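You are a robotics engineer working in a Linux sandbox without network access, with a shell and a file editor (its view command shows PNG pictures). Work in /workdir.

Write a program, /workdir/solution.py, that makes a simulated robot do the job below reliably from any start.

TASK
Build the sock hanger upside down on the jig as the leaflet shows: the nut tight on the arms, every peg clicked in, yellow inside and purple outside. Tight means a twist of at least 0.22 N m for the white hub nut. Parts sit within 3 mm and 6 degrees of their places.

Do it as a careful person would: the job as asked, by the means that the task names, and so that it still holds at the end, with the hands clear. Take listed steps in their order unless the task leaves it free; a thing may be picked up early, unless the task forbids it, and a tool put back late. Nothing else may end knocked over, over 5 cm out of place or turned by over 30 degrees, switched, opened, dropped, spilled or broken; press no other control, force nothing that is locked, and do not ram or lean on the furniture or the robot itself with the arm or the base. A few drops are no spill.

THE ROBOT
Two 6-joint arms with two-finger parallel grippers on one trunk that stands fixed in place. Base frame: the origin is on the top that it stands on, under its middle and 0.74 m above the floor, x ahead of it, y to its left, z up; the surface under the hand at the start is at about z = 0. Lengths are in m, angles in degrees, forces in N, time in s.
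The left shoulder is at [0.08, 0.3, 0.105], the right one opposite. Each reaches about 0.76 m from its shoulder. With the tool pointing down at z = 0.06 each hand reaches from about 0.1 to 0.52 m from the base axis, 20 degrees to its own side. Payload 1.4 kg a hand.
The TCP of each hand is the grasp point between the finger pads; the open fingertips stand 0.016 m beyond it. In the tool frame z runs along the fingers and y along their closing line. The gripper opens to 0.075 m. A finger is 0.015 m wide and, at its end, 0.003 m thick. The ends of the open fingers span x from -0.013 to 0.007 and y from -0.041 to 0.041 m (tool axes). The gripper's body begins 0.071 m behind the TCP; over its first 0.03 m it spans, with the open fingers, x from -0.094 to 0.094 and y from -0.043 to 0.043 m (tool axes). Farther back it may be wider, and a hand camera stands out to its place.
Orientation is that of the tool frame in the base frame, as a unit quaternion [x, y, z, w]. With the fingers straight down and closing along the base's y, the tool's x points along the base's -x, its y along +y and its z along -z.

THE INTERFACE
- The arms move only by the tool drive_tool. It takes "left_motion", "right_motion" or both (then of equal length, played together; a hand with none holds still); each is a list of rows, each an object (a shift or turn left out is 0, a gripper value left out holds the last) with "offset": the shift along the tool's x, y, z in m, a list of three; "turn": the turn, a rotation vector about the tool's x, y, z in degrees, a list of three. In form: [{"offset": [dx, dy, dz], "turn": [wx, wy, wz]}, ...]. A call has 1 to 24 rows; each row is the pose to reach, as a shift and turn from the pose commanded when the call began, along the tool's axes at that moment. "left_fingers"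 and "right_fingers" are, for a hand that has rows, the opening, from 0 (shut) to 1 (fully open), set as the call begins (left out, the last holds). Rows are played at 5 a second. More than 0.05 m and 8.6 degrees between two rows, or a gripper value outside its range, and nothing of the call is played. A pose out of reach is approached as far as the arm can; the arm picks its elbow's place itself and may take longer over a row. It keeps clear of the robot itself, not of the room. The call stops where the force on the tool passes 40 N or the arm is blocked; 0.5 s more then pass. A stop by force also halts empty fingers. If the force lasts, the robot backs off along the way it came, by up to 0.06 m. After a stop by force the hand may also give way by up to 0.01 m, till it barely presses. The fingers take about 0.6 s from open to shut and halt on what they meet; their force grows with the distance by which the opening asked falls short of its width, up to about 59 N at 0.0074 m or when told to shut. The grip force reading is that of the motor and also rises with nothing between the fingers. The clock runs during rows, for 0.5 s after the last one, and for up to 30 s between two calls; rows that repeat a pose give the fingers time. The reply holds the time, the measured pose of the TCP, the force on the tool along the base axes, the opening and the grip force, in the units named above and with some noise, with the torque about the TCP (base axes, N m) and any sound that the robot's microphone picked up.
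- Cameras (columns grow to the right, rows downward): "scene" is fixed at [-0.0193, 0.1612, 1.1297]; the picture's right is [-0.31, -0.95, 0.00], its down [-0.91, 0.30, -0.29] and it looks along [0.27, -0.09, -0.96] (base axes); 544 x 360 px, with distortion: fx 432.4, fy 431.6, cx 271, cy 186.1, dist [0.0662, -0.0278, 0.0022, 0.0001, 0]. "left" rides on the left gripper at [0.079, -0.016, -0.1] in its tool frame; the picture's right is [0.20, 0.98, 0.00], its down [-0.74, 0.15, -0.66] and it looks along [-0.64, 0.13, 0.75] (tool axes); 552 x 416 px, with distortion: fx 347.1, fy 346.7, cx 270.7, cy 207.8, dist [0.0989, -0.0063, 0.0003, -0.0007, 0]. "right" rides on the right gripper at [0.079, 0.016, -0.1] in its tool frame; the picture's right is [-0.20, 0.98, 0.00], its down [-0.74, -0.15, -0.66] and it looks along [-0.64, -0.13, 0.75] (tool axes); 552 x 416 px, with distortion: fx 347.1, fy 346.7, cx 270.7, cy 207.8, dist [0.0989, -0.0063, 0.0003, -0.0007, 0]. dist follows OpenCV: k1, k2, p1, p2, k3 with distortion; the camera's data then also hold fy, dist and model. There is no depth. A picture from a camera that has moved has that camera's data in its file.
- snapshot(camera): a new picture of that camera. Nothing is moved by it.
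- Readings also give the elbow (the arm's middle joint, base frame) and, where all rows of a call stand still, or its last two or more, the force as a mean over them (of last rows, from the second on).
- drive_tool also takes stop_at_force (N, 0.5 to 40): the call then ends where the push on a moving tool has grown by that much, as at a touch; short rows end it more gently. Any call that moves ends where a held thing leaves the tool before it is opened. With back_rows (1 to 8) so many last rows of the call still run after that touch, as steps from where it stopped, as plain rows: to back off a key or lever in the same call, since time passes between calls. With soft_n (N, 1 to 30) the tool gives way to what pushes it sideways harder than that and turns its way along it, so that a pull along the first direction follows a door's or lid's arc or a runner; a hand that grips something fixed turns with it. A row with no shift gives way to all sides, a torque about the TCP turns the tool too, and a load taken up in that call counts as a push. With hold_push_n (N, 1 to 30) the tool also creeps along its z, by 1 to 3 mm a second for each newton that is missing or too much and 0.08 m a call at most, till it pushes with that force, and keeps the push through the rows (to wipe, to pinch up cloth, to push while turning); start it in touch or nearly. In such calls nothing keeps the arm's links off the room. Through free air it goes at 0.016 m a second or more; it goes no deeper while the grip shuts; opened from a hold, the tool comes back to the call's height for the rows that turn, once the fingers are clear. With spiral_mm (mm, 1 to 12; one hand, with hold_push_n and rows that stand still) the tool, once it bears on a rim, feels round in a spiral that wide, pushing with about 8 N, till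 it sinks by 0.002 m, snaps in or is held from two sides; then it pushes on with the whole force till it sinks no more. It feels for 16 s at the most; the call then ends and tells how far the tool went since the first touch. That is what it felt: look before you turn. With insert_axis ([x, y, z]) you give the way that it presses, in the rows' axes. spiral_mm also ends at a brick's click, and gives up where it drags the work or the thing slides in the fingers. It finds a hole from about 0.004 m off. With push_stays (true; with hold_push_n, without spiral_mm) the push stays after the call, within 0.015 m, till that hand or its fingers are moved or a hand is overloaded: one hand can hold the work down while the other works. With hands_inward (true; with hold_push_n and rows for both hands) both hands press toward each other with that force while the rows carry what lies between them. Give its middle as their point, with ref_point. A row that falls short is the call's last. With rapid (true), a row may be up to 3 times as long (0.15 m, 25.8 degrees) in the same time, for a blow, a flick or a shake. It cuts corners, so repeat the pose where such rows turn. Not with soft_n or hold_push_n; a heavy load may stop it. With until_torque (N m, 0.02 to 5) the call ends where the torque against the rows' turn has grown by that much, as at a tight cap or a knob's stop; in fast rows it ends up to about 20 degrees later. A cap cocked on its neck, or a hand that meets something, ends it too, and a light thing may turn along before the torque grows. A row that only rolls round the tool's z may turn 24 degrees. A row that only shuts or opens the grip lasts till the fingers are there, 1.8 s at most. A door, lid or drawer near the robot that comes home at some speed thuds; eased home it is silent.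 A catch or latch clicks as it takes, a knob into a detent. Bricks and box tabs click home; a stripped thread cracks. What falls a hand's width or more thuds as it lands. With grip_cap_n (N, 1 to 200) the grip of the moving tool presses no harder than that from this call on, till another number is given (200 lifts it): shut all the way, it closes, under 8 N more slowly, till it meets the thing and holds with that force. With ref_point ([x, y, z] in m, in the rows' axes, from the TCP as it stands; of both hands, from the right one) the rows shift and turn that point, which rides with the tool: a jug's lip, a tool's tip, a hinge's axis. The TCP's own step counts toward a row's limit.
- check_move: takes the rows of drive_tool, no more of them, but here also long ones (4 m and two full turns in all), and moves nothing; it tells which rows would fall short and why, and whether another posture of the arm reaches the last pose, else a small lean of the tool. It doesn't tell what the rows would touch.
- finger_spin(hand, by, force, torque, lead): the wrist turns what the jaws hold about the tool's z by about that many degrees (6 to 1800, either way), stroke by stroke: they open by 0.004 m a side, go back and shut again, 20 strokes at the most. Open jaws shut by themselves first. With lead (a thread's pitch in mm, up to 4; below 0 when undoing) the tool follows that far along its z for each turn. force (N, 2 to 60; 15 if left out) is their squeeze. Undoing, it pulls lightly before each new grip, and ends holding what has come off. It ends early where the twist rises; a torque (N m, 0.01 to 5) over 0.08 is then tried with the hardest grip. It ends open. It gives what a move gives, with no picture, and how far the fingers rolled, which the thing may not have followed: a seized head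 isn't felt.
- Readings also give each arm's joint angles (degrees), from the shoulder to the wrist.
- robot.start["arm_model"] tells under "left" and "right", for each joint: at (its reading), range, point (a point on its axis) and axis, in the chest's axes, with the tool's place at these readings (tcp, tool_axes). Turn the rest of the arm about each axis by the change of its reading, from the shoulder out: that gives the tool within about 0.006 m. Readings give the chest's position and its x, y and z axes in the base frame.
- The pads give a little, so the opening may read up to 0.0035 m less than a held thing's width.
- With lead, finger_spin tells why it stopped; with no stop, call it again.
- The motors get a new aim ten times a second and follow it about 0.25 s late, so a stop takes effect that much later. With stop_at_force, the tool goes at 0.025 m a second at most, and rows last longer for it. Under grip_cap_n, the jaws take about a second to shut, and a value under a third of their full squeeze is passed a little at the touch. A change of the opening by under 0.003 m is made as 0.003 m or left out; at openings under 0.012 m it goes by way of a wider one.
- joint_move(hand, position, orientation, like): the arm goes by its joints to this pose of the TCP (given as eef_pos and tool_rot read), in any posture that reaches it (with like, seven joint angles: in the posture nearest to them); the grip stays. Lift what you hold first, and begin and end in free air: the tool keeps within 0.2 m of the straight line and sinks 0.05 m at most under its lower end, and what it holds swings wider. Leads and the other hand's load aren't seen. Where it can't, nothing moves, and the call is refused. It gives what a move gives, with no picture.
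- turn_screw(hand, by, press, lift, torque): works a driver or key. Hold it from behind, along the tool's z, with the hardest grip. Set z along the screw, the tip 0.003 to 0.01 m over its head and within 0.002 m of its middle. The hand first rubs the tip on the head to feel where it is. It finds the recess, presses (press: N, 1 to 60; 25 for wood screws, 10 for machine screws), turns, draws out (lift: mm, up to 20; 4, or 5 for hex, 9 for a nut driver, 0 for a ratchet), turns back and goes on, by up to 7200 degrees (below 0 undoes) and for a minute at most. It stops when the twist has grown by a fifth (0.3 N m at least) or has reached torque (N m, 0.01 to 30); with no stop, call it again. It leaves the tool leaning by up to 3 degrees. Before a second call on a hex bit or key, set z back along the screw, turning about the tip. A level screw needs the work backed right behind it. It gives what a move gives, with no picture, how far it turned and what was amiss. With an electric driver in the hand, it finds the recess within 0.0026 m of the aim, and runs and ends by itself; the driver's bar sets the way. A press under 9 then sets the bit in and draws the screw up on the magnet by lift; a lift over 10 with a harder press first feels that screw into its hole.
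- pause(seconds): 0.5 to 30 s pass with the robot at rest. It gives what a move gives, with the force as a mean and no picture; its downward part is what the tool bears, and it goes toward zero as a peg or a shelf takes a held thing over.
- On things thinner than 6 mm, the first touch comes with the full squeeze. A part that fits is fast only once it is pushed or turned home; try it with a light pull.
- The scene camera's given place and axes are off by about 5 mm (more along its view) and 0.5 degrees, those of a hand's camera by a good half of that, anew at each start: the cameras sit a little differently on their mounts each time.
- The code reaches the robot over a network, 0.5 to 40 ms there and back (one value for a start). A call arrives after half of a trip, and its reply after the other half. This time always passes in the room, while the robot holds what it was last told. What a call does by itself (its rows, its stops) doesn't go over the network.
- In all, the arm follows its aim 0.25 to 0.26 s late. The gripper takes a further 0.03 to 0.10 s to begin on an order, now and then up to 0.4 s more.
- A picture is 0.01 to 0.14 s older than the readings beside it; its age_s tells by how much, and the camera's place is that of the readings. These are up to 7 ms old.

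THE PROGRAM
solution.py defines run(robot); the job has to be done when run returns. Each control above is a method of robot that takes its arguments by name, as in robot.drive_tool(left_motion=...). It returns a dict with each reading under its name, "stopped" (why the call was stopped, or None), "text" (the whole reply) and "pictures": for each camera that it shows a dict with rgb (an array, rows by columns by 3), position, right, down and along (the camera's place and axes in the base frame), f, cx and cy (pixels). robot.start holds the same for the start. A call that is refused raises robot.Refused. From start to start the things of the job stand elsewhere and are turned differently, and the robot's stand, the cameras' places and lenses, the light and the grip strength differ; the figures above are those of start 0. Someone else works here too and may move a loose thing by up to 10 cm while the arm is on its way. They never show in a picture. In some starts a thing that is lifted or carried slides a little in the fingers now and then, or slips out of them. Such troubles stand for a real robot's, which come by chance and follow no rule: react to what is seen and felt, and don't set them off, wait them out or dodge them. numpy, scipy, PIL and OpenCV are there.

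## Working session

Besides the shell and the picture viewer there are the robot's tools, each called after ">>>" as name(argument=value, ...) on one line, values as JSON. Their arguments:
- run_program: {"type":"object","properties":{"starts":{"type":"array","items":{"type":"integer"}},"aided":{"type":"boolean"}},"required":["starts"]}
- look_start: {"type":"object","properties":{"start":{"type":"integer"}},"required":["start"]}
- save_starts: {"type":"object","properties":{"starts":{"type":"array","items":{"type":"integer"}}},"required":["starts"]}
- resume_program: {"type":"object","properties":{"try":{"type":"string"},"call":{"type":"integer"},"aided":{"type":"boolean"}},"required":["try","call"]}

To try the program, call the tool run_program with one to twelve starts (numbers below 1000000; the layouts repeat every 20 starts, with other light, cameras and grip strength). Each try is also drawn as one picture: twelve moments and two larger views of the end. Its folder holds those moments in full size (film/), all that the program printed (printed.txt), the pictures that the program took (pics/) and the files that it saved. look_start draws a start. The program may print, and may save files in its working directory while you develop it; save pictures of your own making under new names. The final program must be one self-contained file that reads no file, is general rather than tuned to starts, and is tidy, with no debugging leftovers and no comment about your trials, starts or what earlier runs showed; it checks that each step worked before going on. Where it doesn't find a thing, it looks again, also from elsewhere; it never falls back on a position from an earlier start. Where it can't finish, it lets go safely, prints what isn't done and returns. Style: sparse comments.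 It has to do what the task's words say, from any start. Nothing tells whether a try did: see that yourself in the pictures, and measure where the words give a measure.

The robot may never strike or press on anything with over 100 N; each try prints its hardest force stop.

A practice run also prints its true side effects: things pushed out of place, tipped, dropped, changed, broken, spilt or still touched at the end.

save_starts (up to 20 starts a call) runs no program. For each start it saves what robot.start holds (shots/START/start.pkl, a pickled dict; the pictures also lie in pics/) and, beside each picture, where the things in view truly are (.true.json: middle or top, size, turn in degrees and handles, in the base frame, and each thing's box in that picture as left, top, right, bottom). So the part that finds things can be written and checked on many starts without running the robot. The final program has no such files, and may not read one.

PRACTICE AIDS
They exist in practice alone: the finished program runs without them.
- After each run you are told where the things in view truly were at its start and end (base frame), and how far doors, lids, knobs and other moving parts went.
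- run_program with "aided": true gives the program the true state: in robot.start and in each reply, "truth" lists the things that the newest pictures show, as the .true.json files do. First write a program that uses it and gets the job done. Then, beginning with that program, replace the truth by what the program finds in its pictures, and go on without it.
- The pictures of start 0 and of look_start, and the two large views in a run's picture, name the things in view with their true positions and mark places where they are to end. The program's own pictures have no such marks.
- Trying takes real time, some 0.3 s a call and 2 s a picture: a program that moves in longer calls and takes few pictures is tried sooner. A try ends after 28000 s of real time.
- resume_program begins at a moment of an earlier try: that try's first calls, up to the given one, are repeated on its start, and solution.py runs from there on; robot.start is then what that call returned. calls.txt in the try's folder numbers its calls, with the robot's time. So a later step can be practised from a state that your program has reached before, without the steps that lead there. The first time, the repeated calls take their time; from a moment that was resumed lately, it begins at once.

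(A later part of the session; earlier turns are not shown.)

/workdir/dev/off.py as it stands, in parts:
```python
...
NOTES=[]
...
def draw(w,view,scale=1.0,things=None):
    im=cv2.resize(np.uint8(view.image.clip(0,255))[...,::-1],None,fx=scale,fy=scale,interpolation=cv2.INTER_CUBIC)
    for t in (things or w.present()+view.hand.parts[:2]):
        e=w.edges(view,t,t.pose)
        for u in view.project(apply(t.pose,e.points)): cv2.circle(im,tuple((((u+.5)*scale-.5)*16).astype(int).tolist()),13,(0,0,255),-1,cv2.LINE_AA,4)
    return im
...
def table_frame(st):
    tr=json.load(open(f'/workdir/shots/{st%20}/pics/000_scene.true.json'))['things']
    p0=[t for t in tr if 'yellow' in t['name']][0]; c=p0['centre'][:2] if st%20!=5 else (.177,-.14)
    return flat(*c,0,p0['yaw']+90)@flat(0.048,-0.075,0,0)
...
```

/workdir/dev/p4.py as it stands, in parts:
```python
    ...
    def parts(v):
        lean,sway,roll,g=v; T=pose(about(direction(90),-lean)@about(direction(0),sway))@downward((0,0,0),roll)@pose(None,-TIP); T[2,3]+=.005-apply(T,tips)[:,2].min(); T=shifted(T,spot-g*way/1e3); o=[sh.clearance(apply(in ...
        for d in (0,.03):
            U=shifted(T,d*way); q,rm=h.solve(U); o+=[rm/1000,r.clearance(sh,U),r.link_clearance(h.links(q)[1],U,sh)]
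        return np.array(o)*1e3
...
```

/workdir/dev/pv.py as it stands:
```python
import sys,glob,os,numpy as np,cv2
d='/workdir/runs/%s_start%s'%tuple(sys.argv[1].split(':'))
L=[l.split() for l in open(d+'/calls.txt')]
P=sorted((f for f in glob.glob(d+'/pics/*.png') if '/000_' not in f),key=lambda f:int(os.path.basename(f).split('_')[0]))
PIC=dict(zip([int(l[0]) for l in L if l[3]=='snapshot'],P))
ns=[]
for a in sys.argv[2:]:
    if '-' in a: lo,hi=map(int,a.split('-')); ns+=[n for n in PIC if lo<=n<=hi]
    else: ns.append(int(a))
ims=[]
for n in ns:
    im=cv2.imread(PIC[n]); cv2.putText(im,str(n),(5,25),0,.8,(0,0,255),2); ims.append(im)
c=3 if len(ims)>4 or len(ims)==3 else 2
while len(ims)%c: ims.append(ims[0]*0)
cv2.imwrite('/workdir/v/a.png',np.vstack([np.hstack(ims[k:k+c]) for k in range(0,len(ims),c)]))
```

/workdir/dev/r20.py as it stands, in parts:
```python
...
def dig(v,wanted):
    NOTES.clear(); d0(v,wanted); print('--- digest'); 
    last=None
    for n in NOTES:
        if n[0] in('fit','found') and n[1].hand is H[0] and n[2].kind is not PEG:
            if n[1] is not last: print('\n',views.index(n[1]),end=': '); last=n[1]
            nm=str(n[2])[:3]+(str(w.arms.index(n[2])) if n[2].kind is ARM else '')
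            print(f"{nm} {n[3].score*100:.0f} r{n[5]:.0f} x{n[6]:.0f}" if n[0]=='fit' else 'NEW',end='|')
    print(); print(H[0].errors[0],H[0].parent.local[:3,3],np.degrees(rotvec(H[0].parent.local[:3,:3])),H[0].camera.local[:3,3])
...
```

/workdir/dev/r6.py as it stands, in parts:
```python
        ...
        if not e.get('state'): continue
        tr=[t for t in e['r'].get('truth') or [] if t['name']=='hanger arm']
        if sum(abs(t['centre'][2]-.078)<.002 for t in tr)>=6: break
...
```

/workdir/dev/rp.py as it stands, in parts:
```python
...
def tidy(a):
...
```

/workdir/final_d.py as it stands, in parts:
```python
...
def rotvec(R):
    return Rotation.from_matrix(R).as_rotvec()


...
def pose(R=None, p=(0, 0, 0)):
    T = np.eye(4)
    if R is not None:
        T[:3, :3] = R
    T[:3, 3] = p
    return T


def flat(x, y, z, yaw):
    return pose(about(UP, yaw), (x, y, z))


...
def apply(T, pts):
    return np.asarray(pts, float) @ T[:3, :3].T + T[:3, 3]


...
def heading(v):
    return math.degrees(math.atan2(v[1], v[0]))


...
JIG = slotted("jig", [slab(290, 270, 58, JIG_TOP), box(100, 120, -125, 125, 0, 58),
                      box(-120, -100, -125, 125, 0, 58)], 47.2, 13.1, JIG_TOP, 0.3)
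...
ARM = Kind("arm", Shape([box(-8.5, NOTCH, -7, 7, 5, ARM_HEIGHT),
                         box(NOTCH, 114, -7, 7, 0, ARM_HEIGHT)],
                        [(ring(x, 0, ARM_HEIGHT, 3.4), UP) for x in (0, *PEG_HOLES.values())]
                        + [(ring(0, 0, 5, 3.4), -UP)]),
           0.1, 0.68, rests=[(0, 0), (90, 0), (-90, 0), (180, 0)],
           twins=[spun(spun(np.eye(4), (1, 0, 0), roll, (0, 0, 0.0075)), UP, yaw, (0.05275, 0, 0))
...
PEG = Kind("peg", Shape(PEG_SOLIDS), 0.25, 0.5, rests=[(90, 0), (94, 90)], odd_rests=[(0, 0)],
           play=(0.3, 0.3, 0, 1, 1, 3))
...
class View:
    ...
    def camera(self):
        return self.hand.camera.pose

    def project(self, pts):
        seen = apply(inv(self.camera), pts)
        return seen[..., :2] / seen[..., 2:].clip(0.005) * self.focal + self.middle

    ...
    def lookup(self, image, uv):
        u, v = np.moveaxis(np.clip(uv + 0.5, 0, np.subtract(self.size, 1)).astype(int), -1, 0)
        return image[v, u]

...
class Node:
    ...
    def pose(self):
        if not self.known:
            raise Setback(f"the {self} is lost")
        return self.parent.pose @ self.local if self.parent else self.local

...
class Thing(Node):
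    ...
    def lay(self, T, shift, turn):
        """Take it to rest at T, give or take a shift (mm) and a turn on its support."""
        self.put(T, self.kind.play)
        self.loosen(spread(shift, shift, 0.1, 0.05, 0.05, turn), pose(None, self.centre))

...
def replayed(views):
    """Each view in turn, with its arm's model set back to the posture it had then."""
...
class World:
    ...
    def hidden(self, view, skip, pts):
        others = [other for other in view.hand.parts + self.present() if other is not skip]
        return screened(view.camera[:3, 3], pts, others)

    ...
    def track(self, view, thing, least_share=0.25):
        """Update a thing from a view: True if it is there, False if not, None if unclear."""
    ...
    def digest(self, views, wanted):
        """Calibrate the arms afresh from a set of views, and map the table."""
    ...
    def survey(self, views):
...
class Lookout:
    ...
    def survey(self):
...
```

View /workdir/v/a.png

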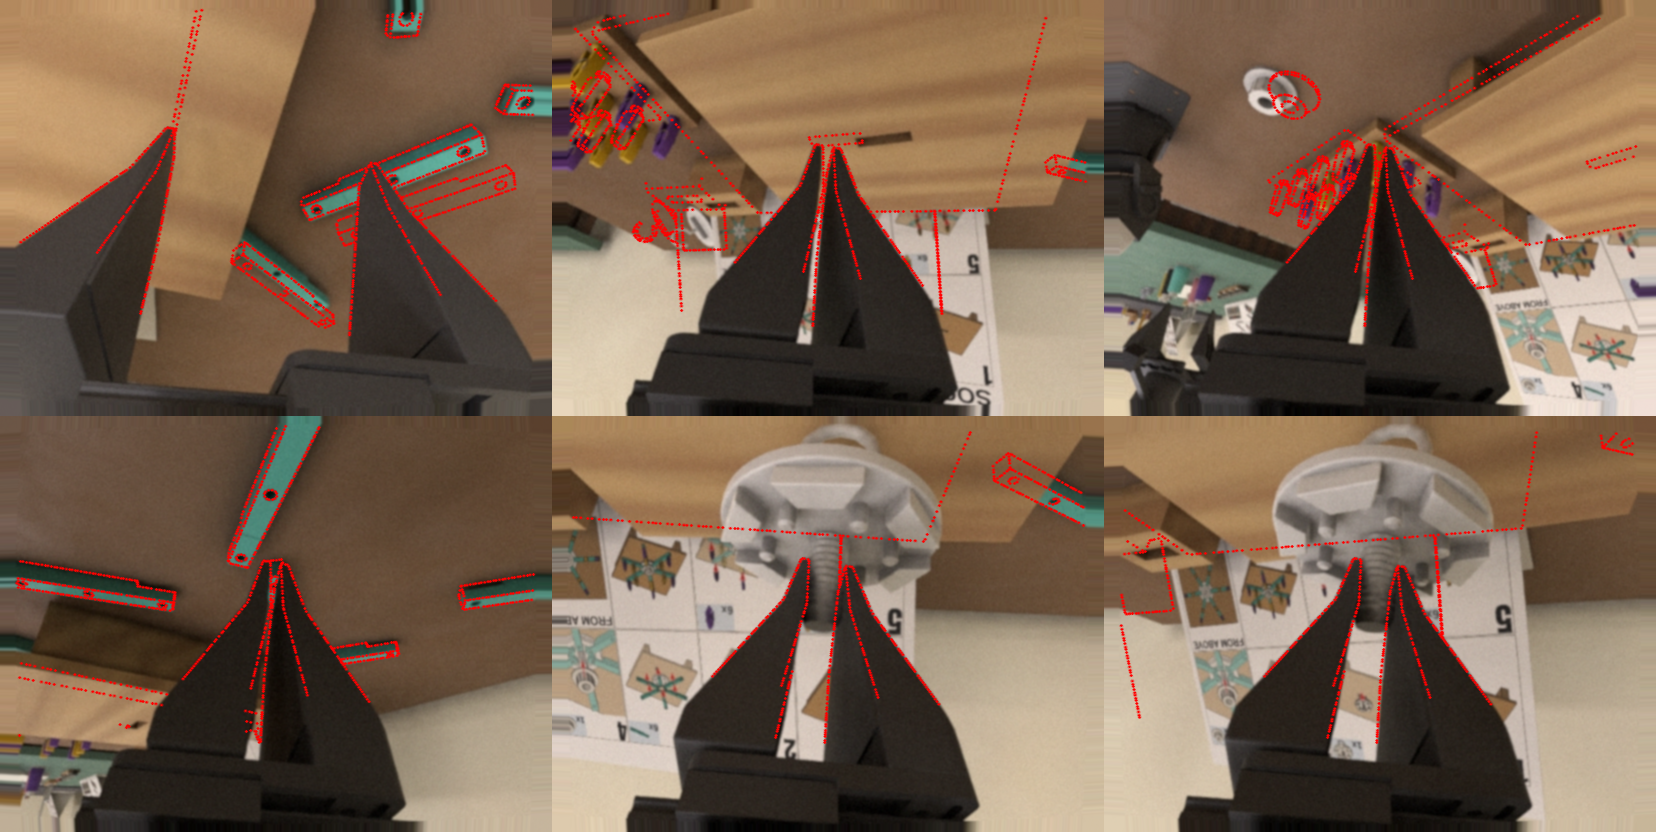

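```bash
cd /workdir/dev && cat > r21.py <<'E'
from rp import *
st=sys.argv[1]
w,H,PIC,view=tidy(st); ns=sorted(PIC)
views=[view(n,.075 if n<=0 else .004) for n in ns[:24]]
views=sorted(views,key=lambda v:v.hand.side)
J=table_frame(int(st.split(':')[1]))@flat(.065,.315,0,-90); w.jig.lay(J,2,1)
def dig(v,wanted):
    NOTES.clear(); w.digest(v,wanted); print('--- digest'); 
    last=None
    for n in NOTES:
        if n[0] in('fit','found') and n[1].hand is H[0] and n[2].kind is not PEG:
            if n[1] is not last: print('\n',views.index(n[1]),end=': '); last=n[1]
            nm=str(n[2])[:3]+(str(w.arms.index(n[2])) if n[2].kind is ARM else '')
            print(f"{nm} {n[3].score*100:.0f} r{n[5]:.0f} x{n[6]:.0f}" if n[0]=='fit' else 'NEW',end='|')
    print(); print(H[0].errors[0],H[0].parent.local[:3,3],np.degrees(rotvec(H[0].parent.local[:3,:3])),H[0].camera.local[:3,3])
for v in replayed(views[:1]):
    for f in H[0].parts[:2]: w.track(v,f)
dig([views[k] for k in (2,5,3,4,6,7,8,9,10,11,1,0)],w.arms)
for a in w.arms: print(a.known and (a.centre,round(heading(a.pose[:3,0]))))
ims=[]
for v in replayed([views[k] for k in (0,1,2,8)]): ims.append(draw(w,v))
mos(ims,'/workdir/v/a.png',2)
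print([(t['centre'],t['yaw']) for t in json.load(open('/workdir/shots/10/pics/000_scene.true.json'))['things'] if t['name']=='hanger arm'])
E
time python3 r21.py 052:190
```

```text
--- digest

 2: jig 95 r57 x5|
 5: jig 96 r17 x2|
 4: jig 97 r12 x3|
 6: jig 97 r5 x2|arm5 93 r60 x0|NEW|arm4 76 r60 x0|NEW|
 7: jig 88 r8 x5|
 8: arm4 24 r5 x1|arm5 93 r5 x2|arm4 31 r3 x2|arm3 92 r60 x0|NEW|arm2 87 r60 x0|NEW|
 9: arm2 93 r5 x2|arm3 95 r3 x2|arm4 87 r3 x1|arm5 93 r3 x1|
 11: arm3 78 r4 x2|arm1 89 r60 x0|NEW|
 1: arm2 85 r3 x1|arm3 94 r3 x2|arm4 87 r2 x0|arm5 91 r2 x0|
 0: fin 66 r13 x1|fin 63 r9 x2|arm2 92 r4 x6|arm5 94 r3 x4|
[-0.088  0.057 -0.219  1.777 -2.496  3.948] [ 0.002  0.001 -0.   ] [ 0.26  -0.5   -0.002] [ 0.072 -0.016 -0.097]
False
(array([0.296, 0.332, 0.007]), -164)
(array([0.553, 0.34 , 0.007]), -122)
(array([0.357, 0.486, 0.008]), 103)
(array([0.589, 0.533, 0.007]), 51)
(array([0.44 , 0.385, 0.008]), 134)
[([0.437, 0.386, 0.008], 135.0), ([0.213, 0.179, 0.008], -14.0), ([0.551, 0.343, 0.008], -121.0), ([0.292, 0.331, 0.008], -163.0), ([0.352, 0.486, 0.008], 104.0), ([0.584, 0.536, 0.008], 52.0)]
real	0m6.557s
user	0m6.752s
sys	0m0.156s
```

View /workdir/v/a.png

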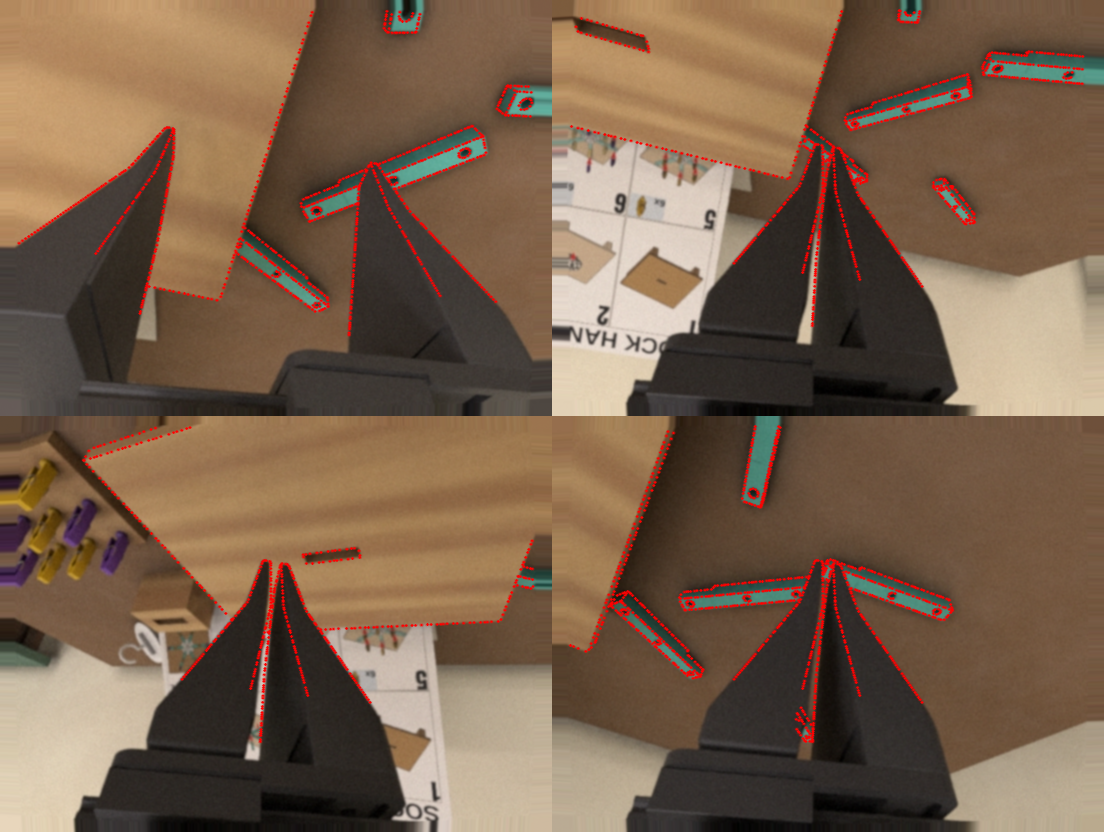

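```bash
cd /workdir/dev && cat > r22.py <<'E'
from rp import *
import time
for st in sys.argv[1:]:
    t0=time.time()
    w,H,PIC,view=tidy(st); ns=sorted(PIC)
    views=[view(n,.075 if n<=0 else .004) for n in ns[:24]]
    views=sorted(views,key=lambda v:v.hand.side)
    o=w.observe; rec={}
    def obs(v):
        o(v)
        if w.jig.known:
            p=apply(w.jig.pose,JIG.marks.corners)
            ok=(v.lookup(v.inside,v.project(p))&~w.hidden(v,w.jig,p)).all()
            rec[v]=(ok,w.jig.seen_in is v,np.linalg.norm(p[0]-v.camera[:3,3]),sum(t.seen_in is v for t in w.things))
    w.observe=obs
    w.survey(views)
    out=st
    for h in H:
        out+=' | '+' '.join(('+' if r[1] else '-')+('%.0f'%(r[2]*100) if r[0] else '') for v,r in rec.items() if v.hand is h and (r[0] or r[1]))+' n%d'%sum(r[3] for v,r in rec.items() if v.hand is h)+' j%.1f,%.1f,%.1f'%tuple(h.errors[0,:3])
    print(out,'%.0fs'%(time.time()-t0),flush=True); NOTES.clear()
E
(python3 r22.py 052:190 052:180 052:182 052:183 052:186 052:197 049:169 049:173 049:174 049:175 049:176 049:178 047:161 047:164 047:168 047:171 034:125 034:127 034:132 041:159 > /tmp/r22.txt 2>&1 &)
python3 tl.py 052:180 300 760 | grep -o '\[[^]]*\]' | tr -d '\n' | cut -c1-5000; echo; tail -1 ../runs/052_start180/calls.txt; cat ../runs/052_start180/printed.txt
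```

```text
[302 l 312,472,30][305 l 390,13,112][307 l 391,15,102][311 l 392,13,90][314 l 387,16,118][318 l 322,189,134][322 l 292,234,50][324 l 296,234,37][330 l 303,233,31][333 l 248,97,112][335 l 248,95,105][340 l 248,95,91][343 l 238,100,119][347 l 245,83,164][350 l 309,-10,211][353 l 373,24,211][356 l 405,159,128][359 l 339,197,126][362 l 281,57,203][365 l 509,104,88][371 r 309,-425,82][376 l 526,83,82][381 r 366,-435,140][384 r 494,-106,114][388 r 528,-22,74][395 l 499,70,102][400 l 503,39,56][402 l 496,43,38][408 l 501,44,36][413 l 509,62,134][416 l 531,138,132][419 l 532,94,100][423 l 545,100,63][429 l 446,272,51][433 l 507,152,84][437 l 430,293,57][441 l 446,267,58][446 l 408,332,54][449 l 409,330,56][454 l 379,446,53][457 l 381,441,56][462 l 404,354,52][465 l 402,358,57][470 l 379,444,54][473 l 383,440,56][478 l 407,353,53][481 l 405,359,57][486 l 382,444,56][489 l 382,440,57][494 l 405,351,53][497 l 403,354,58][502 l 380,442,55][505 l 381,439,56][510 l 405,350,53][513 l 405,351,57][518 l 378,453,54][521 l 377,450,58][526 l 408,334,54][529 l 408,339,55][534 l 377,456,56][537 l 378,450,58][542 l 408,334,53][545 l 406,339,58][550 l 374,455,54][553 l 372,450,56][558 l 408,317,53][561 l 405,319,57][566 l 361,480,55][569 l 363,477,58][574 l 409,299,52][577 l 406,302,56][583 l 355,496,55][587 l 283,543,61][590 l 25,678,68][593 l 246,478,85][596 l 333,425,89][600 l 374,400,79][605 l 347,504,81][608 l 348,501,80][613 l 394,421,76][616 l 358,484,59][622 l 408,291,54][625 l 407,294,57][631 l 357,487,55][634 l 356,479,58][640 l 407,287,55][643 l 405,292,58][649 l 354,483,55][652 l 355,478,57][658 l 406,286,53][661 l 406,288,57][667 l 354,478,55][670 l 348,477,58][676 l 401,286,53][679 l 399,286,57][684 l 398,392,53][687 l 397,388,56][692 l 377,460,57][695 l 379,451,57][700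 l 410,334,55][704 l 423,289,89][708 l 406,339,58][713 l 375,455,54][716 l 375,450,57][721 l 409,319,53][724 l 410,325,56][729 l 375,456,55][732 l 372,453,57][737 l 407,322,53][740 l 406,325,58][745 l 367,471,55][748 l 367,467,58][753 l 410,306,53][756 l 407,310,57]

1282 4705.8 s joint_move
Stopped: the nut was not found.
Not done: 1 x nut not mounted, 6 x yellow peg not mounted, 6 x purple peg not mounted, 1 x nut not tight.
```

View /workdir/runs/052_start180/film.png

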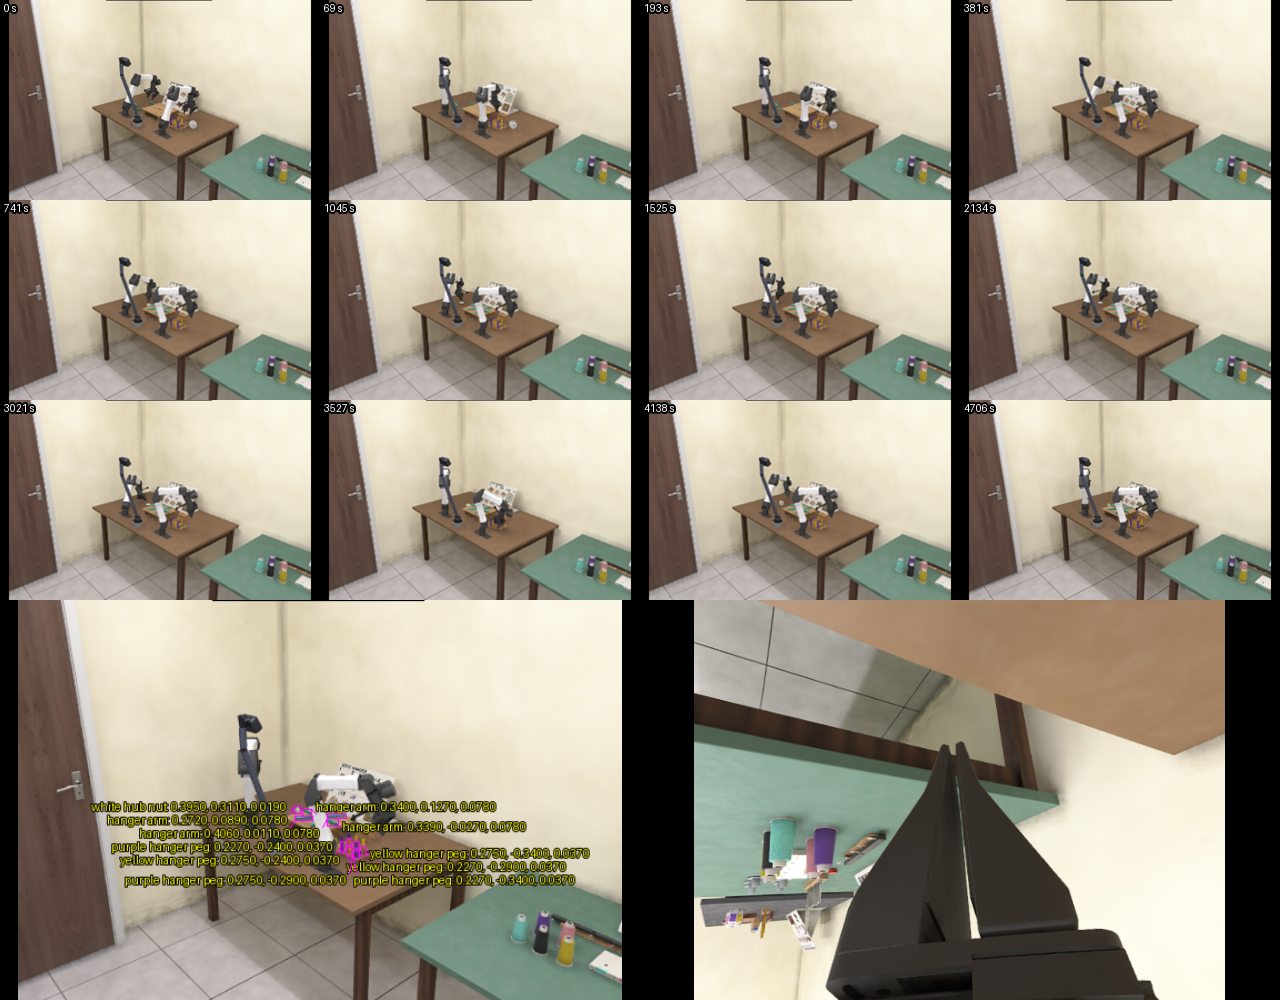

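```bash
cd /workdir/dev && python3 tl.py 052:180 384 480; python3 pv.py 052:180 395 400 402 408 413 416 423 429 433 441 446 449
```

```text
 [384 r 494,-106,114] 5.9 1.5 J [388 r 528,-22,74] 5.9 0.7 J 5.4 0.9 J [395 l 499,70,102] 1.1 5.7 0.8 J [400 l 503,39,56] 2.9 [402 l 496,43,38] 1.5 2.7 1.2 1.5 1.4 [408 l 501,44,36] 2.3 1.5 2.9 J [413 l 509,62,134] 1.8 J [416 l 531,138,132] 7.8 J [419 l 532,94,100] 17.0 1.8 J [423 l 545,100,63] 2.9 5.4 5.3 0.8 1.1 [429 l 446,272,51] 1.8 2.2 J [433 l 507,152,84] 5.7 0.9 J [437 l 430,293,57] 30.9 3.1 J [441 l 446,267,58] 2.8 5.3 1.0 1.1 [446 l 408,332,54] 30.9 J [449 l 409,330,56] 2.8 5.4 2.7 1.2 [454 l 379,446,53] 31.3 J [457 l 381,441,56] 2.8 5.4 1.3 1.2 [462 l 404,354,52] 31.3 J [465 l 402,358,57] 2.8 5.4 1.3 1.4 [470 l 379,444,54] 32.0 J [473 l 383,440,56] 2.8 5.4 1.3 1.4 [478 l 407,353,53] 31.8 J
```

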